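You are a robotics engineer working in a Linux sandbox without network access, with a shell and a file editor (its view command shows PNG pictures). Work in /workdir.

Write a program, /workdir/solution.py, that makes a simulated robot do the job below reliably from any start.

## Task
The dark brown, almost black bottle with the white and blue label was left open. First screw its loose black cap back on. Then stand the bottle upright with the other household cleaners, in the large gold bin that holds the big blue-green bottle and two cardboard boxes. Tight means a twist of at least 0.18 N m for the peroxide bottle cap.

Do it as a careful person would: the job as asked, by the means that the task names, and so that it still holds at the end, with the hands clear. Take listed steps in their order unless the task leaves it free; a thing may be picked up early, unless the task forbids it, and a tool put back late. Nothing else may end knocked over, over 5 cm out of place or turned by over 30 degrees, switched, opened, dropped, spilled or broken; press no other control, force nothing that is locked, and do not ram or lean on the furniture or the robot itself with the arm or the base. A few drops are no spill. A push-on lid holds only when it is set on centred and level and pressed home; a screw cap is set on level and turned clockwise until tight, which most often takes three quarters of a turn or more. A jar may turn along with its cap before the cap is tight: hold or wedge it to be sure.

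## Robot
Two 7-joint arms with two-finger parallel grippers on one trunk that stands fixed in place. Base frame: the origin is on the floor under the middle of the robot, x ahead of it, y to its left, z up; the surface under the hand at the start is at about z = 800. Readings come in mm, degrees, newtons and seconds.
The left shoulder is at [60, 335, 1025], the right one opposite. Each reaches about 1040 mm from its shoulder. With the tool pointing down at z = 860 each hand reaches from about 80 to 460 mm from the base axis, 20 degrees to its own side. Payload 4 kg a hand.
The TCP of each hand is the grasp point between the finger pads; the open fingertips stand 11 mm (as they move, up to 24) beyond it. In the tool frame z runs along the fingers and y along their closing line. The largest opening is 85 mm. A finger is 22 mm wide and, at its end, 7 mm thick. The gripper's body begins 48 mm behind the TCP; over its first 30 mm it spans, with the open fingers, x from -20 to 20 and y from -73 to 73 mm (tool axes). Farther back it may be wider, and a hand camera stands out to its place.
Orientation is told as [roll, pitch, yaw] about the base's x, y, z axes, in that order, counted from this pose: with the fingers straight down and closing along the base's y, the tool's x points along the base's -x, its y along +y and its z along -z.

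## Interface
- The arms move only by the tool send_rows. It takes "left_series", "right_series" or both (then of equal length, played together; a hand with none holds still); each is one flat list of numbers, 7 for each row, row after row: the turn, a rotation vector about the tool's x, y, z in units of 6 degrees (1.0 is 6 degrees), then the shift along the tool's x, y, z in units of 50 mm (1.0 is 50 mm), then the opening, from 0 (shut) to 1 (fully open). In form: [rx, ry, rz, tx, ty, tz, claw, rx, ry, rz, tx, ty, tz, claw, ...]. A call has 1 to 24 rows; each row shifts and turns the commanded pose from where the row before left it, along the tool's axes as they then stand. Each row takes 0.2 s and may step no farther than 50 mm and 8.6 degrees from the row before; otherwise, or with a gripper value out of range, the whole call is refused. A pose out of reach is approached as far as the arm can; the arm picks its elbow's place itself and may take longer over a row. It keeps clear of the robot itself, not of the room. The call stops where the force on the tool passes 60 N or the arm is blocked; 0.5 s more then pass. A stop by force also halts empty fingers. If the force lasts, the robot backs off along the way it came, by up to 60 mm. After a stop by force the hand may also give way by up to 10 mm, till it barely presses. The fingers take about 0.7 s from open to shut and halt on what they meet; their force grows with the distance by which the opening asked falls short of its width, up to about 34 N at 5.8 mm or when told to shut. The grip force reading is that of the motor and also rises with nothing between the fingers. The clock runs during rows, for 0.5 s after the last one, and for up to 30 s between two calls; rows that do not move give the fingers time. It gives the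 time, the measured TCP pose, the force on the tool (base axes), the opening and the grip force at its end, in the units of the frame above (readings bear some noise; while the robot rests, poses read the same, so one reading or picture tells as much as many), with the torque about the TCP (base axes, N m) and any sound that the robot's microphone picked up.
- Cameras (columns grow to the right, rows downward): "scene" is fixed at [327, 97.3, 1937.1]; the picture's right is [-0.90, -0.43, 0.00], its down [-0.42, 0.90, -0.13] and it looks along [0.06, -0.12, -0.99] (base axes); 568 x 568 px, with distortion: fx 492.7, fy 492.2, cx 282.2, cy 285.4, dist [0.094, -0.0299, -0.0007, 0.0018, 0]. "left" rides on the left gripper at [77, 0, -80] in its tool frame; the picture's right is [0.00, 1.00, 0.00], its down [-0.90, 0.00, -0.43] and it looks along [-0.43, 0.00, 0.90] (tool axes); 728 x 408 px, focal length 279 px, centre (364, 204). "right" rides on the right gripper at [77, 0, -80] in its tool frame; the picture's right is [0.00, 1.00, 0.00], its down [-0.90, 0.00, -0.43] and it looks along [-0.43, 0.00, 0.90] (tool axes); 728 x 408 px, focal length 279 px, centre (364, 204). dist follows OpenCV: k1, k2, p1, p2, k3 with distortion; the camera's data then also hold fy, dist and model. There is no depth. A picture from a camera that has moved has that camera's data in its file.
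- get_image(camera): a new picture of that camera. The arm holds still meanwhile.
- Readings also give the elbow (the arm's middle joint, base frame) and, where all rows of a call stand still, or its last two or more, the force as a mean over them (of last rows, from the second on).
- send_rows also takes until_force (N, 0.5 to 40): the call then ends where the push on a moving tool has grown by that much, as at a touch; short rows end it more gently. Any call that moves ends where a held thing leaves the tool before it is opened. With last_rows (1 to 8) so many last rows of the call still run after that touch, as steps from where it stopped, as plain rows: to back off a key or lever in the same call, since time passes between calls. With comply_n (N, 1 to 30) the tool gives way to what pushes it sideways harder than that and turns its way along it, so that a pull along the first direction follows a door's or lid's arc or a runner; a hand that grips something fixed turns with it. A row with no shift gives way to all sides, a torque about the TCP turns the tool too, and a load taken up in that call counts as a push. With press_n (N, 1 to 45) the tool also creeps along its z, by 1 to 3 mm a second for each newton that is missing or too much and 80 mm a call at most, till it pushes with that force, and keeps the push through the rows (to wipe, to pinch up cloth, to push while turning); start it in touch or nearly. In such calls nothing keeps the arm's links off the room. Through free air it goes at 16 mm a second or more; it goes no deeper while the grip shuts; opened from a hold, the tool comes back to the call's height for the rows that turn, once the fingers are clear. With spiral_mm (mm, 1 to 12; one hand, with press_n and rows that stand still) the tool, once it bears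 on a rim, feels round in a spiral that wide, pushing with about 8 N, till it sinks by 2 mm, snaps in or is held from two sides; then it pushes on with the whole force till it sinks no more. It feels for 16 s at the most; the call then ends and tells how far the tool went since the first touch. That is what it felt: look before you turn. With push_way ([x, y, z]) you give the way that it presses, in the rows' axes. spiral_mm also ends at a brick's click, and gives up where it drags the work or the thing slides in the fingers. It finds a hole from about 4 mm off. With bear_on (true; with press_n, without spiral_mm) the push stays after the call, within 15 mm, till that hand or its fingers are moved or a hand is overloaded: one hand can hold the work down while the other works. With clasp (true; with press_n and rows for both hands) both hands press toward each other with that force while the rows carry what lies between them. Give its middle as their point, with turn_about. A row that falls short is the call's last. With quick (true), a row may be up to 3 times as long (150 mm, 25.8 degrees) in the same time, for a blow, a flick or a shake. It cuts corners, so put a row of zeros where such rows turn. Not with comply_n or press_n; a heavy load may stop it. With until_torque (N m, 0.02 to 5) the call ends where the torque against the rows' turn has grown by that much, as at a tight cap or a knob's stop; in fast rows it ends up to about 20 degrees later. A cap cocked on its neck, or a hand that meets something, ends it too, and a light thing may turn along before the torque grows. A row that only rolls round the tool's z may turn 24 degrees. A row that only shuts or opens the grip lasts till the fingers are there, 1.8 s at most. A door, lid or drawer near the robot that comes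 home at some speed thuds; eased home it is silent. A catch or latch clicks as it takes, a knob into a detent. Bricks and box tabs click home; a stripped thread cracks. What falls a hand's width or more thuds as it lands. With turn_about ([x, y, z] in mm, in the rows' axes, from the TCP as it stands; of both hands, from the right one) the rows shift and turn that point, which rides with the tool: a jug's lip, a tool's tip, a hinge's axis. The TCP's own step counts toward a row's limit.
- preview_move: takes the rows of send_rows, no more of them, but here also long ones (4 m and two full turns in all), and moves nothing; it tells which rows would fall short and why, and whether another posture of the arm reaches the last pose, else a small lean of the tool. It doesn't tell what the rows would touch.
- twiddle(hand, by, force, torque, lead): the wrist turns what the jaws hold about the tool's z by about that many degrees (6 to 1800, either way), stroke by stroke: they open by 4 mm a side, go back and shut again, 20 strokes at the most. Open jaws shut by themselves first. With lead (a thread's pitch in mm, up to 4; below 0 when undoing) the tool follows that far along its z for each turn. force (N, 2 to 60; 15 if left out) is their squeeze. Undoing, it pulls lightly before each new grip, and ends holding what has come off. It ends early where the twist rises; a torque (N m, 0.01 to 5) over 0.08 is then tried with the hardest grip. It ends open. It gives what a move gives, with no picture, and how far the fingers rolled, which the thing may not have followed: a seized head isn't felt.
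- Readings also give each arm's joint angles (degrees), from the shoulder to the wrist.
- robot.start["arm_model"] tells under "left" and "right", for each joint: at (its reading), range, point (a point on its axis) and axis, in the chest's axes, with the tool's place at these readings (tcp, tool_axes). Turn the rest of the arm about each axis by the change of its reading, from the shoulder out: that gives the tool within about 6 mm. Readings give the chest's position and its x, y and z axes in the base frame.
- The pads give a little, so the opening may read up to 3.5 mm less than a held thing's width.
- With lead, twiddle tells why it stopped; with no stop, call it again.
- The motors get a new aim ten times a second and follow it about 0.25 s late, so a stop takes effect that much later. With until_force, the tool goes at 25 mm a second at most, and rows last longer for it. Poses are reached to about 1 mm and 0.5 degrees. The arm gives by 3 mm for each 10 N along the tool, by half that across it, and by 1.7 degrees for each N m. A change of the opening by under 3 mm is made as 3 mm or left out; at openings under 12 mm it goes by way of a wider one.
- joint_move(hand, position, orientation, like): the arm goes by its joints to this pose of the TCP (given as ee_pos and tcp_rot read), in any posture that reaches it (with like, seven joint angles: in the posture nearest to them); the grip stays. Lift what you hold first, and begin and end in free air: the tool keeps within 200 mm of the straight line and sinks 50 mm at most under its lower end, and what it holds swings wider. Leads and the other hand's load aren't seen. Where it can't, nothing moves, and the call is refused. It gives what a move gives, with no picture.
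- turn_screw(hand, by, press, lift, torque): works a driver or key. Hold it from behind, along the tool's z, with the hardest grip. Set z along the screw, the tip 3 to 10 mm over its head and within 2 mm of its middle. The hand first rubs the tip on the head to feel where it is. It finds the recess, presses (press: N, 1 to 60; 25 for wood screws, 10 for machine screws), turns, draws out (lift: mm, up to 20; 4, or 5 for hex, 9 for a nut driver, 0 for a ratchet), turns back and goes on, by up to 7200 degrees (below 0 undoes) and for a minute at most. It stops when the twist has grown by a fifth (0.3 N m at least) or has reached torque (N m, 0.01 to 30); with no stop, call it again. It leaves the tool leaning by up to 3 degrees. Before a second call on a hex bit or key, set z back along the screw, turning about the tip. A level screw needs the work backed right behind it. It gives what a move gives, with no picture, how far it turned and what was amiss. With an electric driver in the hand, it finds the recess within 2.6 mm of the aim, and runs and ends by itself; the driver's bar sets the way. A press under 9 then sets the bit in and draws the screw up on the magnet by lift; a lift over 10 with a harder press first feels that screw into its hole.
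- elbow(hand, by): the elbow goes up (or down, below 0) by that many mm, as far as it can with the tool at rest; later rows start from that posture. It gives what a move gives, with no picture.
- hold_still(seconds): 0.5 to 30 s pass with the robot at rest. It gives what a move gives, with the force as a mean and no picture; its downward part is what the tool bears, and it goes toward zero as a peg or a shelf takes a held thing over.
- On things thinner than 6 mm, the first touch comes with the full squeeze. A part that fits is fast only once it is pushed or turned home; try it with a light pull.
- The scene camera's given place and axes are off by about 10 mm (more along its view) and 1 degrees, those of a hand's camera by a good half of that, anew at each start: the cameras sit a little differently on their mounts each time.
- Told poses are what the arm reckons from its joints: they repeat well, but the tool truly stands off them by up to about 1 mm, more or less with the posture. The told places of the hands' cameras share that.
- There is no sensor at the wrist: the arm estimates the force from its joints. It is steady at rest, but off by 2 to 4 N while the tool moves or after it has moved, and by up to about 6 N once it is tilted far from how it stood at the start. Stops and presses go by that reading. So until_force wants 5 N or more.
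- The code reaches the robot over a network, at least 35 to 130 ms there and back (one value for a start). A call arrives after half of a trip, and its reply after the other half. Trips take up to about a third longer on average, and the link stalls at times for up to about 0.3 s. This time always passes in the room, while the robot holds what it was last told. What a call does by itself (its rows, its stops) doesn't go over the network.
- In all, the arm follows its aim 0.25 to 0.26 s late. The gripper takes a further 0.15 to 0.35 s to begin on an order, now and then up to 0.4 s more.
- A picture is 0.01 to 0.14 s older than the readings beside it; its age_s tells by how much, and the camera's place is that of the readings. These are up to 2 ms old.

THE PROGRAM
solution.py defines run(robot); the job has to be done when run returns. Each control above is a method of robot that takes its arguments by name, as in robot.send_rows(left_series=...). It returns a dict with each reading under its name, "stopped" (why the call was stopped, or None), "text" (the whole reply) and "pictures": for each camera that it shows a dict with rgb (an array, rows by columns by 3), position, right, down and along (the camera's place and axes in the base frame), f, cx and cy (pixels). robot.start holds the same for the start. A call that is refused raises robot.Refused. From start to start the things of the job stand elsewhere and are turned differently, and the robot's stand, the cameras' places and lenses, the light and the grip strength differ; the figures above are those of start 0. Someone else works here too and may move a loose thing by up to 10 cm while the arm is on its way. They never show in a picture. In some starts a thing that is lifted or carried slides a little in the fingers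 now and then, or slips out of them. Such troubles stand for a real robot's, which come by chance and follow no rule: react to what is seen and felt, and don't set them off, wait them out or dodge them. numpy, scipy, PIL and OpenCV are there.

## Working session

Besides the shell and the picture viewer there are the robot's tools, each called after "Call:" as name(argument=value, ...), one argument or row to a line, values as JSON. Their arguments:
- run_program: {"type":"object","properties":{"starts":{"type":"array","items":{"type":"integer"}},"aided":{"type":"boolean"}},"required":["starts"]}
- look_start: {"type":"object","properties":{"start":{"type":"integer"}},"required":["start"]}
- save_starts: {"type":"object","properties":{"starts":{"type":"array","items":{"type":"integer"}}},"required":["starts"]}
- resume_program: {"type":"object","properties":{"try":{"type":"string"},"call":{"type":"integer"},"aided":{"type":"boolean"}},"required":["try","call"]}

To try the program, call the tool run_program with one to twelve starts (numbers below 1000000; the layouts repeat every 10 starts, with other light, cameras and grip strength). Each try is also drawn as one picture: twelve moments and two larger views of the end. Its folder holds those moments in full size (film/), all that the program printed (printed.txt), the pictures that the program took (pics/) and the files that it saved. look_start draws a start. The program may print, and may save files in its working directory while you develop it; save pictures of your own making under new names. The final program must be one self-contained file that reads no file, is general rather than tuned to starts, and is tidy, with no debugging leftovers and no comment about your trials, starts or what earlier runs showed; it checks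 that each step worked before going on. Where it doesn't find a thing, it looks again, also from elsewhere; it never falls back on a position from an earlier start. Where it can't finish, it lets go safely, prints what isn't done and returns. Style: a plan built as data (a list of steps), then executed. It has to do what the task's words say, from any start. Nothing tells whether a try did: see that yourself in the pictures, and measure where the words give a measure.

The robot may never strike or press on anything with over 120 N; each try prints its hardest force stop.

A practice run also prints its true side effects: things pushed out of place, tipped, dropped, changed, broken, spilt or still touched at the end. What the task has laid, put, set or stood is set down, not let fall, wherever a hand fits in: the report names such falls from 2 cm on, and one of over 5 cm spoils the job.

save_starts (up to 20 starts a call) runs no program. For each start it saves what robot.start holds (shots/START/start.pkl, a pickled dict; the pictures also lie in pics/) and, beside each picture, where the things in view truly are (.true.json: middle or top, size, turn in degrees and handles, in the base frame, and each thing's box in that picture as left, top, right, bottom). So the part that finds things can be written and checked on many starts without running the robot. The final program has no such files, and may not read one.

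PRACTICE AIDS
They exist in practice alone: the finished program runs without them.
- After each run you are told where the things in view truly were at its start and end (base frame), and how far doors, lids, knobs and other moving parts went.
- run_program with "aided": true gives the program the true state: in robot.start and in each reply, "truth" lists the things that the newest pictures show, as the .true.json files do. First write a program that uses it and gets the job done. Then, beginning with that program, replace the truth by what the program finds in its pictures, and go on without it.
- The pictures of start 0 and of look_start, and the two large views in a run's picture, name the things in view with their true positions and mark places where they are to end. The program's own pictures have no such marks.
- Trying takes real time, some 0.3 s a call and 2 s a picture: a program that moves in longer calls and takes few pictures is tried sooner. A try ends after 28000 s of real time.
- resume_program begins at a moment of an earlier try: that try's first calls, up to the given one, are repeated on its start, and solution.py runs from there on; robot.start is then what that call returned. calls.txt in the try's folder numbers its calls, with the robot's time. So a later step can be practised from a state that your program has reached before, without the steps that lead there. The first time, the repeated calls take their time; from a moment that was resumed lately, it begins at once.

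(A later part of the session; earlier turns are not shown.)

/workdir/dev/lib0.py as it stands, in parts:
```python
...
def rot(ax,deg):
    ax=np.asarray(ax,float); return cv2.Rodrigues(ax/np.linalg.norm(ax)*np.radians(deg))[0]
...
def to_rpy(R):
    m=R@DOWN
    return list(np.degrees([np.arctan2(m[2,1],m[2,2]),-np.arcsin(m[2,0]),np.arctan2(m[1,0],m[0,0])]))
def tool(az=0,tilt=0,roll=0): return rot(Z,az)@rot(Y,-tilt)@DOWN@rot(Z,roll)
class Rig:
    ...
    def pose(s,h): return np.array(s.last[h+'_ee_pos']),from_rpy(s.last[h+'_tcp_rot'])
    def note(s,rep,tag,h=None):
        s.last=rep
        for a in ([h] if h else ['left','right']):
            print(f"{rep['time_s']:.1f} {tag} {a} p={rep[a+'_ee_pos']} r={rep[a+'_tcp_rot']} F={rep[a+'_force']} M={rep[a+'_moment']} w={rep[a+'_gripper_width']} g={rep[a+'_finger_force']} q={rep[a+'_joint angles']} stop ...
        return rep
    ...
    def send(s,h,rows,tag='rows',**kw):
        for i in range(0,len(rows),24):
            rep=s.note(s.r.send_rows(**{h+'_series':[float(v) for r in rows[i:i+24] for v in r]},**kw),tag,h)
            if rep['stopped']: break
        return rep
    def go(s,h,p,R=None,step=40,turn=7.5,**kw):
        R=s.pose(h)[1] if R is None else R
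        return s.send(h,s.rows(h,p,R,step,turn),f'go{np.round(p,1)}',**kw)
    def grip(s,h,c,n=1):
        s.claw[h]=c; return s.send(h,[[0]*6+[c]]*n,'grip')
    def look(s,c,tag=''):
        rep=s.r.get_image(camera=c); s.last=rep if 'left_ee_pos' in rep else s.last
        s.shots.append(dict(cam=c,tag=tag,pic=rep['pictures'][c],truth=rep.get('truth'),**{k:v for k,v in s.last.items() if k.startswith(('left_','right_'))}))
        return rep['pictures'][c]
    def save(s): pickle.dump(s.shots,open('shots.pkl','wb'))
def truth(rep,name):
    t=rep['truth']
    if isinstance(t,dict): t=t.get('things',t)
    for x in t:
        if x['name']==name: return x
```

Call:
resume_program(
  try="runs/004_start0",
  call=33,
  aided=true,
)

```text
start 0: the program ran to its end; ended at 147 s after 54 calls; force stops 0; side effects: peroxide is still touched; peroxide/cap is still touched; picture: runs/006_start0/film.png
truly, at the start (base frame, mm): peroxide bottle middle [300.0, 55.0, 880.0], turned -92.0 degrees; household cleaner bin top [855.0, 58.0, 803.0], turned -90.0 degrees; pine hand soap bottle pump middle [494.0, 248.0, 973.0], slid to -0.0 (shut 0.0, open 13.0); small sanitizer bottle pump middle [485.0, 164.0, 959.0], slid to -0.0 (shut 0.0, open 13.0); pumpkin hand wash bottle pump middle [566.0, 243.0, 977.0], slid to -0.0 (shut 0.0, open 13.0); large sanitizer bottle pump middle [642.0, 165.0, 1054.0], slid to -0.0 (shut 0.0, open 13.0); sanitizer spray bottle trigger middle [508.0, 208.0, 916.0], turned to -0.0 degrees (shut 0.0, open 20.0); foaming soap bottle pump middle [638.0, 252.0, 956.0], slid to -0.0 (shut 0.0, open 13.0); small sanitizer bottle middle [489.0, 158.0, 869.0], turned -90.0 degrees; sanitizer spray bottle middle [521.0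, 200.0, 875.0], turned -90.0 degrees; pine hand soap bottle middle [499.0, 246.0, 876.0], turned -80.0 degrees; red checked tin middle [607.0, 159.0, 895.0], turned -91.0 degrees; pumpkin hand wash bottle middle [567.0, 248.0, 878.0], turned -80.0 degrees; toothbrush middle [563.0, 88.0, 867.0], turned 0.0 degrees; toothbrush middle [557.0, 74.0, 866.0], turned 0.0 degrees; large sanitizer bottle middle [649.0, 171.0, 917.0], turned -90.0 degrees
truly, at the end (base frame, mm): peroxide bottle middle [260.0, 108.0, 881.0], turned -70.0 degrees; household cleaner bin top [855.0, 58.0, 803.0], turned -90.0 degrees; peroxide bottle cap middle [259.0, 108.0, 978.0], turned 20.0 degrees; small sanitizer bottle middle [489.0, 158.0, 869.0], turned -90.0 degrees; small sanitizer bottle pump middle [485.0, 164.0, 959.0], slid to -0.0 (shut 0.0, open 13.0); pine hand soap bottle pump middle [494.0, 248.0, 973.0], slid to -0.0 (shut 0.0, open 13.0); pine hand soap bottle middle [499.0, 246.0, 876.0], turned -80.0 degrees; sanitizer spray bottle middle [521.0, 200.0, 875.0], turned -90.0 degrees; toothbrush middle [557.0, 74.0, 866.0], turned 0.0 degrees; scrubbing glove middle [546.0, -10.0, 829.0]; toothbrush middle [563.0, 88.0, 867.0], turned 0.0 degrees; dish wand handle middle [572.0, 53.0, 870.0], turned 0.0 degrees; scrubbing glove middle [548.0, -18.0, 845.0]; scrub brush middle [572.0, 71.0, 831.0], turned -90.0 degrees; scrubber basket middle [572.0, 12.0, 859.0], turned -90.0 degrees; hand balm tin middle [582.0, 159.0, 831.0], turned -90.0 degrees
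truly, parts that move: pine hand soap bottle pump slides from 0 (shut) to 13 (open) mm: -0 at the start, -0 to -0 on the way, -0 at the end; small sanitizer bottle pump slides from 0 (shut) to 13 (open) mm: -0 at the start, -0 to -0 on the way, -0 at the end; pumpkin hand wash bottle pump slides from 0 (shut) to 13 (open) mm: -0 at the start, -0 to -0 on the way, -0 at the end; large sanitizer bottle pump slides from 0 (shut) to 13 (open) mm: -0 at the start, -0 to -0 on the way, -0 at the end; sanitizer spray bottle trigger turns from 0 (shut) to 20 (open) degrees: -0 at the start, -0 to -0 on the way, -0 at the end; foaming soap bottle pump slides from 0 (shut) to 13 (open) mm: -0 at the start, -0 to -0 on the way, -0 at the end
ouch [('bottle', [260.0, 109.0, 880.0], -70.0, 0), ('bottle cap', [262.0, 111.0, 969.0], 20.0, 0)]
121.9 spiral left p=[265.2, 107.0, 976.1] r=[0.2, 0.4, -159.6] F=[1.6, 3.0, 8.1] M=[0.19, -0.09, -0.13] w=31.7 g=34.0 q=[37.9, 4.4, -10.1, 116.0, 1.2, 59.2, -69.0] stop=None
[]
   TRUTH pressed [('bottle', [260.0, 108.0, 880.0], -70.0, 0), ('bottle cap', [266.0, 107.0, 969.0], 20.0, 0)]
122.9 go[265.2 107.  992.1] left p=[263.8, 106.0, 988.8] r=[0.3, 0.2, -159.6] F=[0.1, 0.7, -1.0] M=[-0.04, 0.12, -0.13] w=31.7 g=33.9 q=[37.8, 3.5, -10.2, 114.4, 0.7, 61.9, -68.8] stop=None
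123.7 go[259.  108.7 985.3] left p=[258.5, 108.7, 984.9] r=[0.3, 0.2, -159.6] F=[-0.5, 0.6, -0.5] M=[0.03, -0.05, -0.15] w=31.7 g=34.1 q=[38.0, 3.0, -10.4, 115.7, 0.7, 61.0, -69.1] stop=None
   TRUTH up [('bottle', [260.0, 109.0, 880.0], -70.0, 0), ('bottle cap', [259.0, 109.0, 978.0], 20.0, 0)]
OFFSET [0, 0]
124.6 go[259.  108.7 985.3] left p=[259.5, 109.5, 984.9] r=[-0.2, -0.4, -160.1] F=[-1.0, -0.1, -0.6] M=[0.04, -0.07, -0.11] w=31.7 g=33.8 q=[37.6, 3.5, -10.2, 115.1, 0.4, 61.7, -67.9] stop=None
125.4 go[259.  108.7 985.3] left p=[258.7, 108.5, 986.2] r=[0.4, 0.2, -159.6] F=[-0.1, 0.2, -0.7] M=[0.09, 0.15, -0.01] w=31.7 g=34.0 q=[38.0, 2.9, -10.4, 115.6, 0.7, 61.2, -69.1] stop=None
127.8 go[259.  108.7 960.3] left p=[259.3, 108.5, 966.5] r=[0.1, 0.1, -159.6] F=[-0.3, 0.7, -0.7] M=[0.01, 0.07, -0.1] w=31.7 g=33.4 q=[38.0, 4.7, -10.5, 117.8, 1.1, 57.4, -69.5] stop=stopped in row 9 (left hand): the force on the tool changed by as much as was asked; the commanded pose now lies on the row's line, as far along as the tool got
   TRUTH touch [('bottle', [259.0, 109.0, 880.0], -70.0, 0), ('bottle cap', [260.0, 109.0, 959.0], 20.0, 0)]
144.9 spiral left p=[259.1, 103.5, 966.9] r=[-0.5, 0.8, -159.2] F=[6.5, 8.9, 9.2] M=[0.64, 0.3, -0.12] w=31.7 g=33.8 q=[39.0, 5.4, -11.4, 116.9, 2.4, 58.0, -72.4] stop=None
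[]
   TRUTH pressed [('bottle', [260.0, 105.0, 881.0], -70.0, 1), ('bottle cap', [259.0, 104.0, 960.0], 21.0, 1)]
145.9 go[259.1 103.5 982.9] left p=[256.3, 100.7, 979.9] r=[0.8, -0.4, -160.2] F=[0.7, 1.0, -0.3] M=[0.13, 0.23, -0.38] w=31.7 g=33.4 q=[38.0, 3.8, -11.2, 115.9, 0.1, 59.7, -69.0] stop=None
146.7 go[259.  108.7 985.3] left p=[259.0, 107.7, 985.4] r=[0.4, -0.1, -159.6] F=[1.1, 0.0, -0.5] M=[-0.12, 0.03, -0.27] w=31.7 g=33.9 q=[37.4, 3.1, -10.7, 115.4, 0.4, 61.2, -68.8] stop=None
   TRUTH up [('bottle', [260.0, 108.0, 881.0], -70.0, 2), ('bottle cap', [259.0, 108.0, 978.0], 20.0, 0)]
```

```bash
cd /workdir && d=$(ls -d runs/* | tail -1); echo $d; cat $d/printed.txt | sed 's/M=\[.*\] stop/stop/' | cut -c1-330 | sed 's/stopped in row.*//'
```

```text
runs/006_start0
OFFSET [1, 0]
46.3 go[260.  108.7 985.3] left p=[259.8, 109.1, 985.3] r=[0.2, 0.1, -159.7] F=[-1.3, 0.2, -0.1] stop=None
47.1 go[260.  108.7 985.3] left p=[259.7, 109.0, 985.2] r=[0.2, 0.1, -159.8] F=[-1.3, 0.2, -0.1] stop=None
48.5 go[260.  108.7 960.3] left p=[259.9, 109.1, 979.7] r=[0.1, 0.1, -159.8] F=[0.0, -0.2, 1.2] stop=
   TRUTH touch [('bottle', [259.0, 109.0, 880.0], -70.0, 0), ('bottle cap', [260.0, 109.0, 969.0], 20.0, 0)]
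55.1 spiral left p=[259.3, 110.6, 970.5] r=[0.4, -0.6, -159.9] F=[-0.4, 0.3, 0.6] stop=
['
   TRUTH pressed [('bottle', [259.0, 110.0, 880.0], -70.0, 0), ('bottle cap', [259.0, 110.0, 959.0], 20.0, 1)]
56.0 go[259.3 110.6 986.5] left p=[259.5, 109.9, 986.5] r=[0.5, -0.1, -160.0] F=[-0.7, 0.7, -1.1] stop=None
56.8 go[259.  108.7 985.3] left p=[258.6, 108.9, 985.1] r=[-0.2, 0.3, -159.5] F=[-0.1, -0.5, -0.5] stop=None
   TRUTH up [('bottle', [259.0, 110.0, 880.0], -70.0, 0), ('bottle cap', [259.0, 109.0, 974.0], 21.0, 1)]
OFFSET [0, 1.5]
57.8 go[259.  110.2 985.3] left p=[259.3, 110.5, 985.0] r=[0.4, -0.2, -159.4] F=[-0.4, -0.5, -0.4] stop=None
58.5 go[259.  110.2 985.3] left p=[258.6, 110.3, 985.5] r=[0.4, 0.4, -159.9] F=[-0.3, -0.1, 0.8] stop=None
60.8 go[259.  110.2 960.3] left p=[258.8, 109.8, 970.4] r=[0.2, 0.0, -159.9] F=[-0.3, 0.3, 0.9] stop=
   TRUTH touch [('bottle', [259.0, 110.0, 880.0], -70.0, 0), ('bottle cap', [259.0, 110.0, 959.0], 20.0, 0)]
78.1 spiral left p=[257.2, 105.3, 970.7] r=[-0.5, 0.8, -159.7] F=[6.0, 6.4, 6.5] stop=None
[]
   TRUTH pressed [('bottle', [258.0, 107.0, 880.0], -70.0, 1), ('bottle cap', [258.0, 105.0, 960.0], 20.0, 1)]
79.0 go[257.2 105.3 986.7] left p=[254.2, 102.3, 983.9] r=[0.8, -0.4, -159.8] F=[-0.4, -0.9, -0.6] stop=None
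79.8 go[259.  108.7 985.3] left p=[259.5, 109.4, 985.7] r=[0.1, -0.1, -159.7] F=[-0.2, -0.4, 0.3] stop=None
   TRUTH up [('bottle', [259.0, 109.0, 881.0], -70.0, 1), ('bottle cap', [260.0, 110.0, 975.0], 20.0, 0)]
OFFSET [-2, 0]
80.7 go[257.  108.7 985.3] left p=[256.8, 109.3, 985.1] r=[0.1, 0.0, -159.8] F=[-0.2, 0.4, 0.5] stop=None
81.5 go[257.  108.7 985.3] left p=[257.4, 108.0, 985.1] r=[0.1, 0.0, -159.8] F=[-0.3, 0.6, 0.2] stop=None
83.0 go[257.  108.7 960.3] left p=[257.6, 108.3, 979.9] r=[0.4, 0.5, -159.7] F=[-0.1, 0.1, 1.3] stop=
   TRUTH touch [('bottle', [259.0, 109.0, 881.0], -70.0, 1), ('bottle cap', [258.0, 108.0, 969.0], 20.0, 1)]
87.9 spiral left p=[259.1, 107.4, 970.6] r=[-0.7, 0.1, -159.5] F=[-0.1, -0.5, 0.2] stop=
['
   TRUTH pressed [('bottle', [259.0, 109.0, 880.0], -70.0, 1), ('bottle cap', [260.0, 108.0, 959.0], 21.0, 1)]
88.8 go[259.1 107.4 986.6] left p=[259.7, 106.5, 987.5] r=[0.4, 0.2, -159.5] F=[0.1, 1.0, -1.7] stop=None
89.6 go[259.  108.7 985.3] left p=[258.7, 109.3, 984.4] r=[0.2, 0.1, -160.0] F=[0.2, 0.0, -0.5] stop=None
   TRUTH up [('bottle', [259.0, 109.0, 880.0], -70.0, 0), ('bottle cap', [259.0, 109.0, 977.0], 20.0, 0)]
OFFSET [0, -3]
90.5 go[259.  105.7 985.3] left p=[258.9, 106.1, 985.7] r=[0.2, 0.1, -159.5] F=[-0.7, 0.4, 0.7] stop=None
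91.3 go[259.  105.7 985.3] left p=[258.7, 106.2, 984.5] r=[0.2, 0.1, -159.5] F=[-0.9, 0.2, 0.6] stop=None
93.0 go[259.  105.7 960.3] left p=[259.6, 105.5, 975.8] r=[-0.3, 0.1, -160.0] F=[0.0, 0.0, 1.3] stop=
   TRUTH touch [('bottle', [259.0, 109.0, 880.0], -70.0, 0), ('bottle cap', [260.0, 106.0, 969.0], 20.0, 0)]
99.6 spiral left p=[259.5, 108.7, 966.6] r=[-0.2, -0.3, -159.9] F=[-0.8, 0.3, 0.0] stop=
['
   TRUTH pressed [('bottle', [259.0, 109.0, 880.0], -70.0, 0), ('bottle cap', [260.0, 109.0, 959.0], 20.0, 0)]
100.6 go[259.5 108.7 982.6] left p=[259.8, 108.4, 982.3] r=[0.4, 0.3, -159.9] F=[1.4, 0.4, -1.1] stop=None
101.4 go[259.  108.7 985.3] left p=[259.3, 109.0, 985.1] r=[-0.2, -0.4, -159.4] F=[1.2, 0.7, -0.3] stop=None
   TRUTH up [('bottle', [260.0, 109.0, 880.0], -70.0, 0), ('bottle cap', [260.0, 109.0, 978.0], 21.0, 0)]
OFFSET [2.5, 2.5]
102.3 go[261.5 111.2 985.3] left p=[261.6, 111.4, 986.3] r=[0.4, 0.2, -159.9] F=[1.0, 0.3, -0.2] stop=None
103.1 go[261.5 111.2 985.3] left p=[261.6, 111.5, 984.7] r=[0.3, 0.2, -159.9] F=[0.9, 0.6, 0.2] stop=None
104.8 go[261.5 111.2 960.3] left p=[261.3, 111.3, 975.7] r=[0.3, 0.2, -159.6] F=[0.6, 0.7, 0.0] stop=
   TRUTH touch [('bottle', [260.0, 109.0, 880.0], -70.0, 0), ('bottle cap', [262.0, 111.0, 969.0], 20.0, 0)]
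121.9 spiral left p=[265.2, 107.0, 976.1] r=[0.2, 0.4, -159.6] F=[1.6, 3.0, 8.1] stop=None
[]
   TRUTH pressed [('bottle', [260.0, 108.0, 880.0], -70.0, 0), ('bottle cap', [266.0, 107.0, 969.0], 20.0, 0)]
122.9 go[265.2 107.  992.1] left p=[263.8, 106.0, 988.8] r=[0.3, 0.2, -159.6] F=[0.1, 0.7, -1.0] stop=None
123.7 go[259.  108.7 985.3] left p=[258.5, 108.7, 984.9] r=[0.3, 0.2, -159.6] F=[-0.5, 0.6, -0.5] stop=None
   TRUTH up [('bottle', [260.0, 109.0, 880.0], -70.0, 0), ('bottle cap', [259.0, 109.0, 978.0], 20.0, 0)]
OFFSET [0, 0]
124.6 go[259.  108.7 985.3] left p=[259.5, 109.5, 984.9] r=[-0.2, -0.4, -160.1] F=[-1.0, -0.1, -0.6] stop=None
125.4 go[259.  108.7 985.3] left p=[258.7, 108.5, 986.2] r=[0.4, 0.2, -159.6] F=[-0.1, 0.2, -0.7] stop=None
127.8 go[259.  108.7 960.3] left p=[259.3, 108.5, 966.5] r=[0.1, 0.1, -159.6] F=[-0.3, 0.7, -0.7] stop=
   TRUTH touch [('bottle', [259.0, 109.0, 880.0], -70.0, 0), ('bottle cap', [260.0, 109.0, 959.0], 20.0, 0)]
144.9 spiral left p=[259.1, 103.5, 966.9] r=[-0.5, 0.8, -159.2] F=[6.5, 8.9, 9.2] stop=None
[]
   TRUTH pressed [('bottle', [260.0, 105.0, 881.0], -70.0, 1), ('bottle cap', [259.0, 104.0, 960.0], 21.0, 1)]
145.9 go[259.1 103.5 982.9] left p=[256.3, 100.7, 979.9] r=[0.8, -0.4, -160.2] F=[0.7, 1.0, -0.3] stop=None
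146.7 go[259.  108.7 985.3] left p=[259.0, 107.7, 985.4] r=[0.4, -0.1, -159.6] F=[1.1, 0.0, -0.5] stop=None
   TRUTH up [('bottle', [260.0, 108.0, 881.0], -70.0, 2), ('bottle cap', [259.0, 108.0, 978.0], 20.0, 0)]
```

```bash
cd /workdir/dev && cat > e6.py <<'EOF'
def run(robot):
    g=Rig(robot)
    B=truth(robot.start,'peroxide bottle'); b=np.array(B['centre']); y0=truth(robot.start,'household cleaner bin')['top'][1]
    known={}
    def tr(tag,cam='left'):
        g.look(cam,tag); t=g.shots[-1]['truth']
        print('   TRUTH',tag,g.last['left_ee_pos'],[(x['name'][9:],x['centre'],x['yaw'],x['tilt']) for x in t if 'perox' in x['name']])
        known.update({x['name'][9:]:x for x in t if 'perox' in x['name']})
    def P(n): return np.array(known[n]['centre'])
    try:
        AZ=110; RH=tool(AZ,60); u=rot(Z,AZ)@X
        g.note(robot.joint_move(hand='right',position=[330,-380,1100],orientation=to_rpy(tool(AZ,30)),like=[0,20,10,95,-20,95,-60]),'jm','right')
        g.go('left',[350,0,1150],tool(0,-8)); tr('survey'); b=P('bottle')
        g.go('left',[b[0],b[1],1060],tool(0)); tr('over'); b=P('bottle')
        g.go('left',[b[0],b[1],1040],tool(180-1)); tr('over'); b=P('bottle')
        g.go('left',[b[0],b[1],1020],tool(90)); tr('over'); b=P('bottle')
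        dy=(AZ-known['bottle']['yaw']+45)%90-45
        g.claw['left']=0.6
        g.go('left',[b[0],b[1],1000],tool(90)); tr('near'); b=P('bottle')
        g.go('left',[b[0],b[1],969],tool(90),until_force=8)
        S=np.array([260.,110,858])
        g.grip('left',0); g.go('left',[b[0],b[1],995]); tr('lifted')
        g.go('left',[*S[:2],995],tool(90+dy),step=15,turn=5); tr('moved')
        g.go('left',[*S[:2],955],until_force=6); tr('down')
        g.grip('left',0.6); g.go('left',[*S[:2],1050]); tr('free'); S[:2]=P('bottle')[:2]
        c=P('bottle cap')[:2] if 'bottle cap' in known else np.array([330,-80.])
        g.go('left',[*c,1020],tool(90)); tr('cap'); c=P('bottle cap')[:2]; g.go('left',[*c,900]); tr('cap'); c=P('bottle cap')[:2]
        g.go('left',[*c,826],step=20); g.grip('left',0); tr('cap gripped')
        g.go('left',[*c,1040]); tr('cap lifted')
        g.go('left',[*S[:2],1040],tool(AZ+60)); tr('before hold'); S[:2]=P('bottle')[:2]
        g.go('right',S-u*130+[0,0,100],RH); g.go('right',S-u*90); g.look('right','pre'); g.go('right',S-u*20,step=20); g.grip('right',0); tr('held')
        g.go('left',[*S[:2],1030],tool(AZ+0)); tr('held')
        b=P('bottle'); d=P('bottle cap')-g.pose('left')[0]
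        q=np.r_[b[:2]-d[:2],975-d[2]]
        g.go('left',q); tr('above')
        g.go('left',q-[0,0,25],until_force=6,step=3); tr('touch')
        if P('bottle cap')[2]>964:
            rep=g.send('left',[[0]*7]*3,'spiral',press_n=10,spiral_mm=4); tr('spiral')
        rep=g.note(robot.twiddle(hand='left',by=720,force=20,torque=0.4,lead=4),'twiddle','left'); print(rep['text'].split('chest axes')[1].split('\n')[1:]); tr('twiddled')
        g.claw['left']=0.6; b=P('bottle')
        g.go('left',[*b[:2],1030]); tr('closed')
        g.grip('right',1); g.go('right',S-u*90); g.go('right',S-u*150+[0,0,120]); g.go('right',[330,-330,1080],tool(AZ,30))
        T=tool(0,35,180)
        g.go('left',[*b[:2],1040],tool(179)); tr('closed'); b=P('bottle')
        g.go('left',np.r_[b[:2],964]-T[:,2]*60,T); tr('pre')
        g.go('left',np.r_[b[:2],964]-[3,0,0],step=20); g.grip('left',0); tr('gripped')
        g.go('left',[b[0],b[1],1000],step=15); tr('lift')
        g.go('left',[b[0]+40,b[1],1190],step=30); tr('lift')
        T2=tool(-20,35,180)
        g.go('left',[500,y0-35,1190],T2,step=30); tr('carry')
        g.go('left',[755,y0-35,1185],T2,step=30); tr('carry')
        g.go('left',[795,y0-35,1120],T2,step=30); tr('carry')
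        g.go('left',[797,y0-35,1000],T2,step=20); tr('carry')
        g.go('left',[797,y0-35,950],T2,until_force=6); tr('down')
        g.grip('left',0.6); tr('open')
        g.go('left',g.pose('left')[0]-T2[:,2]*40+[0,0,20],step=15); tr('off')
        g.go('left',[740,y0-30,1150]); tr('end')
    finally:
        g.save()
EOF
cat lib0.py e6.py > ../solution.py
```

```text
(no output)
```

Call:
run_program(
  starts=[1,2,8],
  aided=true,
)

```text
start 1: the program ran to its end; ended at 151 s after 82 calls; force stops 1, the hardest at 71 N; side effects: none; picture: runs/007_start1/film.png
truly, at the start (base frame, mm): peroxide bottle middle [321.0, 86.0, 880.0], turned 118.0 degrees; household cleaner bin top [855.0, 108.0, 803.0], turned -90.0 degrees; small sanitizer bottle pump middle [485.0, 214.0, 959.0], slid to -0.0 (shut 0.0, open 13.0); pine hand soap bottle pump middle [494.0, 298.0, 973.0], slid to -0.0 (shut 0.0, open 13.0); large sanitizer bottle pump middle [642.0, 215.0, 1054.0], slid to -0.0 (shut 0.0, open 13.0); pumpkin hand wash bottle pump middle [566.0, 293.0, 977.0], slid to -0.0 (shut 0.0, open 13.0); sanitizer spray bottle trigger middle [508.0, 258.0, 916.0], turned to -0.0 degrees (shut 0.0, open 20.0); cleaning rag middle [470.0, -124.0, 836.0], its own corners [[500.0, -51.0, 806.0], [496.0, -54.0, 805.0], [492.0, -54.0, 804.0], [482.0, -51.0, 804.0]], 11% lying open; cleaning rag middle [483.0, -127.0, 836.0], its own corners [[514.0, -59.0, 805.0], [511.0, -61.0, 804.0], [507.0, -61.0, 804.0], [501.0, -58.0, 807.0]], 13% lying open; cleaning rag middle [495.0, -121.0, 835.0], its own corners [[529.0, -56.0, 805.0], [526.0, -59.0, 804.0], [522.0, -59.0, 804.0], [516.0, -56.0, 806.0]], 15% lying open; cleaning rag middle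 [509.0, -124.0, 834.0], its own corners [[544.0, -51.0, 805.0], [541.0, -54.0, 804.0], [538.0, -54.0, 804.0], [531.0, -51.0, 807.0]], 16% lying open; cleaning rag middle [523.0, -126.0, 834.0], its own corners [[559.0, -64.0, 805.0], [556.0, -66.0, 804.0], [552.0, -67.0, 804.0], [546.0, -63.0, 806.0]], 17% lying open; small sanitizer bottle middle [489.0, 208.0, 869.0], turned -90.0 degrees; cleaning rag middle [537.0, -121.0, 834.0], its own corners [[575.0, -50.0, 805.0], [571.0, -53.0, 804.0], [567.0, -52.0, 804.0], [560.0, -49.0, 806.0]], 17% lying open; sanitizer spray bottle middle [521.0, 250.0, 875.0], turned -90.0 degrees; rag basket middle [571.0, -127.0, 859.0], turned -90.0 degrees
truly, at the end (base frame, mm): peroxide bottle middle [332.0, 84.0, 880.0], turned 109.0 degrees; household cleaner bin top [855.0, 108.0, 803.0], turned -90.0 degrees; peroxide bottle cap middle [332.0, 84.0, 955.0], turned 93.0 degrees; small sanitizer bottle pump middle [485.0, 215.0, 959.0], slid to -0.0 (shut 0.0, open 13.0); pine hand soap bottle pump middle [494.0, 299.0, 973.0], slid to -0.0 (shut 0.0, open 13.0); small sanitizer bottle middle [489.0, 209.0, 869.0], turned -90.0 degrees; cleaning rag middle [484.0, -379.0, 805.0], its own corners [[420.0, -312.0, 801.0], [419.0, -316.0, 803.0], [416.0, -317.0, 805.0], [425.0, -311.0, 808.0]], 27% lying open; toothbrush middle [557.0, 127.0, 866.0], turned -1.0 degrees; dish wand handle middle [571.0, 105.0, 870.0], turned -1.0 degrees; toothbrush middle [563.0, 141.0, 867.0], turned -1.0 degrees; scrubbing glove middle [547.0, 34.0, 845.0]; sanitizer spray bottle middle [521.0, 251.0, 875.0], turned -90.0 degrees; pumpkin hand wash bottle pump middle [566.0, 293.0, 977.0], slid to -0.0 (shut 0.0, open 13.0); scrubbing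 glove middle [545.0, 42.0, 828.0]; scrubber basket middle [571.0, 64.0, 859.0], turned -91.0 degrees; pine hand soap bottle middle [499.0, 297.0, 876.0], turned -80.0 degrees
truly, parts that move: small sanitizer bottle pump slides from 0 (shut) to 13 (open) mm: -0 at the start, -0 to -0 on the way, -0 at the end; pine hand soap bottle pump slides from 0 (shut) to 13 (open) mm: -0 at the start, -0 to -0 on the way, -0 at the end; large sanitizer bottle pump slides from 0 (shut) to 13 (open) mm: -0 at the start, -0 to -0 on the way, -0 at the end; pumpkin hand wash bottle pump slides from 0 (shut) to 13 (open) mm: -0 at the start, -0 to -0 on the way, -0 at the end; sanitizer spray bottle trigger turns from 0 (shut) to 20 (open) degrees: -0 at the start, -0 to -0 on the way, -0 at the end; foaming soap bottle pump slides from 0 (shut) to 13 (open) mm: -0 at the start, -0 to -0 on the way, -0 at the end
 r=[0.9, 0.3, -111.9] F=[0.0, -2.2, -0.9] M=[0.57, -0.11, -0.12] w=31.7 g=43.1 q=[2.2, 69.1, -124.5, 100.8, 60.7, 117.4, 175.3] stop=None
   TRUTH carry [327.6, 84.3, 1017.8] [('bottle', [330.0, 85.0, 934.0], 106.0, 1), ('bottle cap', [328.0, 85.0, 1009.0], 91.0, 1)]
144.2 go[ 755.   73. 1185.] left p=[327.6, 84.3, 1017.6] r=[0.8, 0.3, -111.8] F=[0.0, -2.2, -1.2] M=[0.56, -0.11, -0.11] w=31.7 g=42.7 q=[2.2, 69.2, -124.6, 100.7, 60.7, 117.4, 175.3] stop=None
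   TRUTH carry [327.6, 84.3, 1017.6] [('bottle', [330.0, 85.0, 933.0], 106.0, 1), ('bottle cap', [328.0, 85.0, 1009.0], 91.0, 1)]
145.1 go[ 795.   73. 1120.] left p=[327.6, 84.3, 1017.7] r=[0.8, 0.3, -111.8] F=[0.0, -2.2, -1.2] M=[0.57, -0.11, -0.12] w=31.7 g=42.9 q=[2.2, 69.2, -124.6, 100.7, 60.7, 117.4, 175.3] stop=None
   TRUTH carry [327.6, 84.3, 1017.7] [('bottle', [330.0, 85.0, 934.0], 106.0, 1), ('bottle cap', [328.0, 85.0, 1009.0], 91.0, 1)]
145.9 go[ 797.   73. 1000.] left p=[328.5, 84.5, 1017.0] r=[1.2, 0.6, -111.8] F=[-0.3, -1.6, -1.6] M=[0.35, -0.04, 0.19] w=31.7 g=42.8 q=[2.2, 69.1, -124.4, 101.0, 60.9, 117.4, 175.3] stop=None
   TRUTH carry [328.5, 84.5, 1017.0] [('bottle', [331.0, 85.0, 933.0], 106.0, 2), ('bottle cap', [329.0, 85.0, 1008.0], 91.0, 2)]
146.8 go[797.  73. 950.] left p=[328.5, 84.5, 1016.5] r=[1.2, 0.6, -111.8] F=[-0.4, -1.5, -1.7] M=[0.37, -0.03, 0.19] w=31.7 g=42.7 q=[2.2, 69.1, -124.4, 101.1, 61.0, 117.4, 175.3] stop=None
   TRUTH down [328.5, 84.5, 1016.5] [('bottle', [331.0, 85.0, 932.0], 106.0, 2), ('bottle cap', [329.0, 85.0, 1007.0], 91.0, 2)]
148.3 grip left p=[328.5, 84.3, 1016.0] r=[1.4, 0.3, -112.2] F=[0.3, -0.9, 1.2] M=[0.18, 0.16, 0.29] w=51.2 g=0.0 q=[2.1, 69.2, -124.6, 101.3, 61.1, 117.2, 175.5] stop=None
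   TRUTH open [328.5, 84.3, 1016.0] [('bottle', [332.0, 84.0, 880.0], 109.0, 0), ('bottle cap', [332.0, 84.0, 955.0], 93.0, 0)]
149.9 go[ 306.9   92.1 1068.8] left p=[304.9, 91.8, 1067.9] r=[1.7, 0.3, -111.8] F=[-1.7, 0.4, 1.8] M=[0.04, -0.16, -0.05] w=51.2 g=0.1 q=[1.2, 61.5, -126.3, 97.5, 54.5, 117.5, 175.2] stop=None
   TRUTH off [304.9, 91.8, 1067.9] [('bottle', [332.0, 84.0, 880.0], 109.0, 0), ('bottle cap', [332.0, 84.0, 955.0], 93.0, 0)]
150.8 go[ 740.   78. 1150.] left p=[305.0, 91.7, 1067.7] r=[1.7, 0.3, -111.8] F=[-1.7, 0.4, 1.8] M=[0.04, -0.16, -0.05] w=51.2 g=0.1 q=[1.2, 61.6, -126.3, 97.5, 54.6, 117.5, 175.2] stop=None
   TRUTH end [305.0, 91.7, 1067.7] [('bottle', [332.0, 84.0, 880.0], 109.0, 0), ('bottle cap', [332.0, 84.0, 955.0], 93.0, 0)]

start 2: the program ran to its end; ended at 137 s after 80 calls; force stops 0; side effects: none; picture: runs/007_start2/film.png
truly, at the start (base frame, mm): peroxide bottle middle [389.0, 53.0, 880.0], turned 130.0 degrees; household cleaner bin top [855.0, 58.0, 803.0], turned -90.0 degrees; small sanitizer bottle pump middle [485.0, 164.0, 959.0], slid to -0.0 (shut 0.0, open 13.0); pine hand soap bottle pump middle [494.0, 248.0, 973.0], slid to -0.0 (shut 0.0, open 13.0); pumpkin hand wash bottle pump middle [566.0, 243.0, 977.0], slid to -0.0 (shut 0.0, open 13.0); large sanitizer bottle pump middle [642.0, 165.0, 1054.0], slid to -0.0 (shut 0.0, open 13.0); sanitizer spray bottle trigger middle [508.0, 208.0, 916.0], turned to -0.0 degrees (shut 0.0, open 20.0); cleaning rag middle [470.0, -174.0, 836.0], its own corners [[500.0, -101.0, 806.0], [496.0, -104.0, 805.0], [492.0, -104.0, 804.0], [482.0, -101.0, 804.0]], 11% lying open; cleaning rag middle [483.0, -177.0, 836.0], its own corners [[514.0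, -109.0, 805.0], [511.0, -111.0, 804.0], [507.0, -111.0, 804.0], [501.0, -108.0, 807.0]], 13% lying open; cleaning rag middle [495.0, -171.0, 835.0], its own corners [[529.0, -106.0, 805.0], [526.0, -109.0, 804.0], [522.0, -109.0, 804.0], [516.0, -106.0, 806.0]], 15% lying open; cleaning rag middle [509.0, -174.0, 834.0], its own corners [[544.0, -101.0, 805.0], [541.0, -104.0, 804.0], [537.0, -104.0, 804.0], [531.0, -101.0, 807.0]], 16% lying open; foaming soap bottle pump middle [638.0, 252.0, 956.0], slid to -0.0 (shut 0.0, open 13.0); small sanitizer bottle middle [489.0, 158.0, 869.0], turned -90.0 degrees; cleaning rag middle [523.0, -176.0, 834.0], its own corners [[559.0, -114.0, 805.0], [556.0, -116.0, 804.0], [552.0, -117.0, 804.0], [546.0, -113.0, 806.0]], 17% lying open; sanitizer spray bottle middle [521.0, 200.0, 875.0], turned -90.0 degrees; cleaning rag middle [537.0, -171.0, 834.0], its own corners [[575.0, -100.0, 805.0], [571.0, -103.0, 804.0], [567.0, -102.0, 804.0], [560.0, -99.0, 806.0]], 17% lying open
truly, at the end (base frame, mm): peroxide bottle middle [799.0, 21.0, 883.0], turned 90.0 degrees; household cleaner bin top [855.0, 58.0, 803.0], turned -90.0 degrees; large sanitizer bottle pump middle [642.0, 165.0, 1054.0], slid to -0.0 (shut 0.0, open 13.0); peroxide bottle cap middle [799.0, 21.0, 958.0], turned -89.0 degrees; floor cleaner cap middle [907.0, -13.0, 1041.0], turned -87.0 degrees; furniture polish can cap middle [876.0, 59.0, 991.0], turned -70.0 degrees; degreaser spray bottle trigger middle [883.0, 137.0, 1023.0], turned to -0.0 degrees (shut 0.0, open 20.0); dashboard spray button middle [761.0, 253.0, 1021.0], slid to -0.0 (shut 0.0, open 5.0); descaler spray bottle trigger middle [929.0, 165.0, 1011.0], turned to -0.0 degrees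 (shut 0.0, open 20.0); wrapped white sponge pack middle [655.0, -17.0, 890.0]; furniture polish can middle [876.0, 59.0, 894.0], turned -70.0 degrees; floor cleaner bottle middle [907.0, -13.0, 924.0], turned -87.0 degrees; large sanitizer bottle middle [649.0, 171.0, 917.0], turned -90.0 degrees; degreaser spray bottle middle [900.0, 123.0, 934.0], turned -70.0 degrees; car wax bottle cap middle [817.0, 266.0, 961.0], turned -60.0 degrees; foaming soap bottle pump middle [638.0, 252.0, 956.0], slid to -0.0 (shut 0.0, open 13.0)
truly, parts that move: small sanitizer bottle pump slides from 0 (shut) to 13 (open) mm: -0 at the start, -0 to -0 on the way, -0 at the end; pine hand soap bottle pump slides from 0 (shut) to 13 (open) mm: -0 at the start, -0 to -0 on the way, -0 at the end; pumpkin hand wash bottle pump slides from 0 (shut) to 13 (open) mm: -0 at the start, -0 to -0 on the way, -0 at the end; large sanitizer bottle pump slides from 0 (shut) to 13 (open) mm: -0 at the start, -0 to -0 on the way, -0 at the end; sanitizer spray bottle trigger turns from 0 (shut) to 20 (open) degrees: -0 at the start, -0 to -0 on the way, -0 at the end; foaming soap bottle pump slides from 0 (shut) to 13 (open) mm: -0 at the start, -0 to -0 on the way, -0 at the end; degreaser spray bottle trigger turns from 0 (shut) to 20 (open) degrees: -0 at the start, -0 to -0 on the way, -0 at the end; dashboard spray button slides from 0 (shut) to 5 (open) mm: -0 at the start, -0 to -0 on the way, -0 at the end
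p=None
   TRUTH carry [499.3, 22.4, 1191.1] [('bottle', [502.0, 21.0, 1107.0], 90.0, 0), ('bottle cap', [502.0, 21.0, 1182.0], -89.0, 0)]
126.1 go[ 755.   23. 1185.] left p=[754.6, 22.6, 1186.8] r=[0.3, 35.2, 160.1] F=[0.5, 2.4, -2.2] M=[-0.16, 0.1, -0.32] w=31.5 g=25.3 q=[20.7, 43.6, -17.2, 27.2, 17.6, 75.2, -8.7] stop=None
   TRUTH carry [754.6, 22.6, 1186.8] [('bottle', [758.0, 21.0, 1102.0], 90.0, 1), ('bottle cap', [758.0, 21.0, 1178.0], -89.0, 1)]
127.5 go[ 795.   23. 1120.] left p=[795.3, 23.2, 1121.2] r=[-0.2, 35.5, 159.9] F=[1.6, 3.8, -1.4] M=[-0.36, 0.16, -0.47] w=31.5 g=25.0 q=[19.1, 48.2, -16.6, 30.9, 17.6, 66.7, -8.2] stop=None
   TRUTH carry [795.3, 23.2, 1121.2] [('bottle', [798.0, 22.0, 1037.0], 90.0, 1), ('bottle cap', [797.0, 22.0, 1112.0], -89.0, 1)]
129.6 go[ 797.   23. 1000.] left p=[796.1, 23.5, 998.1] r=[0.2, 34.7, 160.1] F=[0.7, 1.7, 0.0] M=[-0.03, 0.23, -0.24] w=31.5 g=25.9 q=[17.4, 48.8, -14.9, 51.8, 18.4, 46.3, -12.6] stop=None
   TRUTH carry [796.1, 23.5, 998.1] [('bottle', [799.0, 22.0, 915.0], 90.0, 0), ('bottle cap', [799.0, 22.0, 990.0], -89.0, 0)]
132.2 go[797.  23. 950.] left p=[796.9, 22.3, 966.6] r=[0.1, 34.7, 160.1] F=[1.4, 3.0, 1.3] M=[-0.18, 0.35, -0.4] w=31.5 g=25.6 q=[17.6, 50.1, -14.0, 55.0, 18.8, 41.9, -13.6] stop=stopped in row 2 (left hand): the force on the tool changed by as much as was asked; the commanded pose now lies on the row's line, as far along as the tool got
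   TRUTH down [796.9, 22.3, 966.6] [('bottle', [799.0, 21.0, 883.0], 90.0, 0), ('bottle cap', [800.0, 21.0, 958.0], -89.0, 0)]
133.8 grip left p=[796.0, 23.2, 966.8] r=[0.1, 34.7, 160.1] F=[2.2, 2.2, 1.1] M=[-0.15, 0.37, -0.36] w=51.7 g=0.1 q=[17.5, 49.9, -14.0, 55.3, 18.8, 41.8, -13.6] stop=None
   TRUTH open [796.0, 23.2, 966.8] [('bottle', [799.0, 21.0, 883.0], 90.0, 0), ('bottle cap', [799.0, 21.0, 958.0], -89.0, 0)]
135.3 go[ 774.4   31.  1019.6] left p=[774.5, 30.6, 1020.0] r=[0.1, 34.7, 160.1] F=[0.2, 2.2, -0.4] M=[-0.13, -0.09, -0.38] w=51.7 g=0.0 q=[17.0, 44.4, -14.7, 56.4, 17.7, 46.1, -12.9] stop=None
   TRUTH off [774.5, 30.6, 1020.0] [('bottle', [799.0, 21.0, 883.0], 90.0, 0), ('bottle cap', [799.0, 21.0, 958.0], -89.0, 0)]
136.9 go[ 740.   28. 1150.] left p=[739.9, 28.1, 1149.2] r=[-0.2, 34.6, 159.8] F=[1.5, 2.9, 0.0] M=[-0.24, 0.3, -0.32] w=51.7 g=0.1 q=[19.4, 38.7, -15.3, 43.4, 16.0, 64.8, -10.8] stop=None
   TRUTH end [739.9, 28.1, 1149.2] [('bottle', [799.0, 21.0, 883.0], 90.0, 0), ('bottle cap', [799.0, 21.0, 958.0], -89.0, 0)]

start 8: the program ran to its end; ended at 134 s after 82 calls; force stops 0; side effects: none; picture: runs/007_start8/film.png
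truly, at the start (base frame, mm): peroxide bottle middle [257.0, -88.0, 880.0], turned -47.0 degrees; household cleaner bin top [855.0, 58.0, 803.0], turned -90.0 degrees; small sanitizer bottle pump middle [485.0, 164.0, 959.0], slid to -0.0 (shut 0.0, open 13.0); large sanitizer bottle pump middle [642.0, 165.0, 1054.0], slid to -0.0 (shut 0.0, open 13.0); pine hand soap bottle pump middle [494.0, 248.0, 973.0], slid to -0.0 (shut 0.0, open 13.0); pumpkin hand wash bottle pump middle [566.0, 243.0, 977.0], slid to -0.0 (shut 0.0, open 13.0); sanitizer spray bottle trigger middle [508.0, 208.0, 916.0], turned to -0.0 degrees (shut 0.0, open 20.0); dish wand handle middle [572.0, 53.0, 870.0], turned 0.0 degrees; toothbrush middle [557.0, 74.0, 866.0], turned 0.0 degrees; toothbrush middle [563.0, 88.0, 867.0], turned 0.0 degrees; small sanitizer bottle middle [489.0, 158.0, 869.0], turned -90.0 degrees; red checked tin middle [607.0, 159.0, 895.0], turned -91.0 degrees; sanitizer spray bottle middle [521.0, 200.0, 875.0], turned -90.0 degrees; foaming soap bottle pump middle [638.0, 252.0, 956.0], slid to -0.0 (shut 0.0, open 13.0); scrubbing glove middle [548.0, -18.0, 845.0]; scrubber basket middle [572.0, 12.0, 859.0], turned -90.0 degrees
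truly, at the end (base frame, mm): peroxide bottle middle [800.0, 20.0, 883.0], turned -90.0 degrees; household cleaner bin top [855.0, 58.0, 803.0], turned -90.0 degrees; large sanitizer bottle pump middle [642.0, 165.0, 1054.0], slid to -0.0 (shut 0.0, open 13.0); peroxide bottle cap middle [800.0, 20.0, 958.0], turned -90.0 degrees; floor cleaner cap middle [907.0, -13.0, 1041.0], turned -87.0 degrees; furniture polish can cap middle [876.0, 59.0, 991.0], turned -70.0 degrees; degreaser spray bottle trigger middle [883.0, 137.0, 1023.0], turned to -0.0 degrees (shut 0.0, open 20.0); dashboard spray button middle [761.0, 253.0, 1021.0], slid to -0.0 (shut 0.0, open 5.0); descaler spray bottle trigger middle [929.0, 165.0, 1011.0], turned to -0.0 degrees (shut 0.0, open 20.0); wrapped white sponge pack middle [655.0, -17.0, 890.0]; furniture polish can middle [876.0, 59.0, 894.0], turned -70.0 degrees; floor cleaner bottle middle [907.0, -13.0, 924.0], turned -87.0 degrees; large sanitizer bottle middle [649.0, 171.0, 917.0], turned -90.0 degrees; degreaser spray bottle middle [900.0, 123.0, 934.0], turned -70.0 degrees; car wax bottle cap middle [817.0, 266.0, 961.0], turned -60.0 degrees; foaming soap bottle pump middle [638.0, 252.0, 956.0], slid to -0.0 (shut 0.0, open 13.0)
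truly, parts that move: small sanitizer bottle pump slides from 0 (shut) to 13 (open) mm: -0 at the start, -0 to -0 on the way, -0 at the end; large sanitizer bottle pump slides from 0 (shut) to 13 (open) mm: -0 at the start, -0 to -0 on the way, -0 at the end; pine hand soap bottle pump slides from 0 (shut) to 13 (open) mm: -0 at the start, -0 to -0 on the way, -0 at the end; pumpkin hand wash bottle pump slides from 0 (shut) to 13 (open) mm: -0 at the start, -0 to -0 on the way, -0 at the end; sanitizer spray bottle trigger turns from 0 (shut) to 20 (open) degrees: -0 at the start, -0 to -0 on the way, -0 at the end; foaming soap bottle pump slides from 0 (shut) to 13 (open) mm: -0 at the start, -0 to -0 on the way, -0 at the end; degreaser spray bottle trigger turns from 0 (shut) to 20 (open) degrees: -0 at the start, -0 to -0 on the way, -0 at the end; dashboard spray button slides from 0 (shut) to 5 (open) mm: -0 at the start, -0 to -0 on the way, -0 at the end
499.8, 22.5, 1190.3] [('bottle', [503.0, 20.0, 1106.0], -90.0, 1), ('bottle cap', [503.0, 21.0, 1182.0], -90.0, 1)]
124.2 go[ 755.   23. 1185.] left p=[754.9, 22.2, 1184.5] r=[0.1, 35.0, 160.0] F=[-0.2, -0.5, -2.1] M=[-0.06, 0.02, 0.04] w=31.6 g=23.6 q=[21.6, 43.6, -13.5, 27.1, 14.6, 75.1, -7.9] stop=None
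   TRUTH carry [754.9, 22.2, 1184.5] [('bottle', [758.0, 20.0, 1102.0], -90.0, 0), ('bottle cap', [758.0, 21.0, 1177.0], -90.0, 0)]
125.6 go[ 795.   23. 1120.] left p=[794.7, 24.0, 1119.8] r=[-0.1, 35.0, 159.9] F=[-0.7, -0.6, -2.5] M=[0.08, -0.05, 0.15] w=31.6 g=24.3 q=[19.9, 48.3, -13.3, 30.0, 14.3, 67.5, -7.0] stop=None
   TRUTH carry [794.7, 24.0, 1119.8] [('bottle', [798.0, 22.0, 1035.0], -90.0, 0), ('bottle cap', [798.0, 22.0, 1111.0], -90.0, 0)]
127.5 go[ 797.   23. 1000.] left p=[797.5, 23.7, 1000.7] r=[-0.1, 35.1, 159.9] F=[-0.6, 0.3, -1.6] M=[0.09, 0.27, 0.01] w=31.6 g=24.0 q=[18.6, 48.4, -11.7, 52.0, 15.3, 45.7, -10.9] stop=None
   TRUTH carry [797.5, 23.7, 1000.7] [('bottle', [801.0, 22.0, 918.0], -90.0, 0), ('bottle cap', [800.0, 22.0, 993.0], -90.0, 0)]
130.1 go[797.  23. 950.] left p=[797.0, 22.8, 966.3] r=[-0.2, 35.2, 159.8] F=[-1.6, 0.3, -1.1] M=[-0.12, -0.09, 0.22] w=31.6 g=23.7 q=[18.8, 49.5, -10.8, 56.0, 15.8, 40.4, -12.0] stop=stopped in row 2 (left hand): the force on the tool changed by as much as was asked; the commanded pose now lies on the row's line, as far along as the tool got
   TRUTH down [797.0, 22.8, 966.3] [('bottle', [800.0, 21.0, 883.0], -90.0, 0), ('bottle cap', [800.0, 21.0, 958.0], -90.0, 0)]
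131.4 grip left p=[797.0, 22.8, 966.4] r=[0.1, 34.8, 160.0] F=[-1.0, -0.1, -1.8] M=[-0.09, -0.15, 0.22] w=50.8 g=0.1 q=[18.6, 49.8, -11.1, 55.3, 15.5, 41.2, -11.7] stop=None
   TRUTH open [797.0, 22.8, 966.4] [('bottle', [800.0, 20.0, 883.0], -90.0, 0), ('bottle cap', [800.0, 20.0, 958.0], -90.0, 0)]
132.8 go[ 775.4   30.6 1019.2] left p=[774.9, 30.3, 1018.8] r=[-0.4, 34.7, 159.7] F=[-0.3, 0.1, -1.1] M=[-0.06, -0.1, -0.04] w=50.8 g=0.1 q=[18.6, 44.3, -11.4, 56.3, 14.9, 45.8, -11.3] stop=None
   TRUTH off [774.9, 30.3, 1018.8] [('bottle', [800.0, 20.0, 883.0], -90.0, 0), ('bottle cap', [800.0, 20.0, 958.0], -90.0, 0)]
134.3 go[ 740.   28. 1150.] left p=[739.5, 28.7, 1149.6] r=[-0.4, 34.7, 159.7] F=[-1.3, 0.5, -0.2] M=[-0.13, 0.02, 0.05] w=50.8 g=0.1 q=[20.6, 38.3, -12.0, 43.6, 13.3, 64.4, -9.7] stop=None
   TRUTH end [739.5, 28.7, 1149.6] [('bottle', [800.0, 20.0, 883.0], -90.0, 0), ('bottle cap', [800.0, 20.0, 958.0], -90.0, 0)]
```

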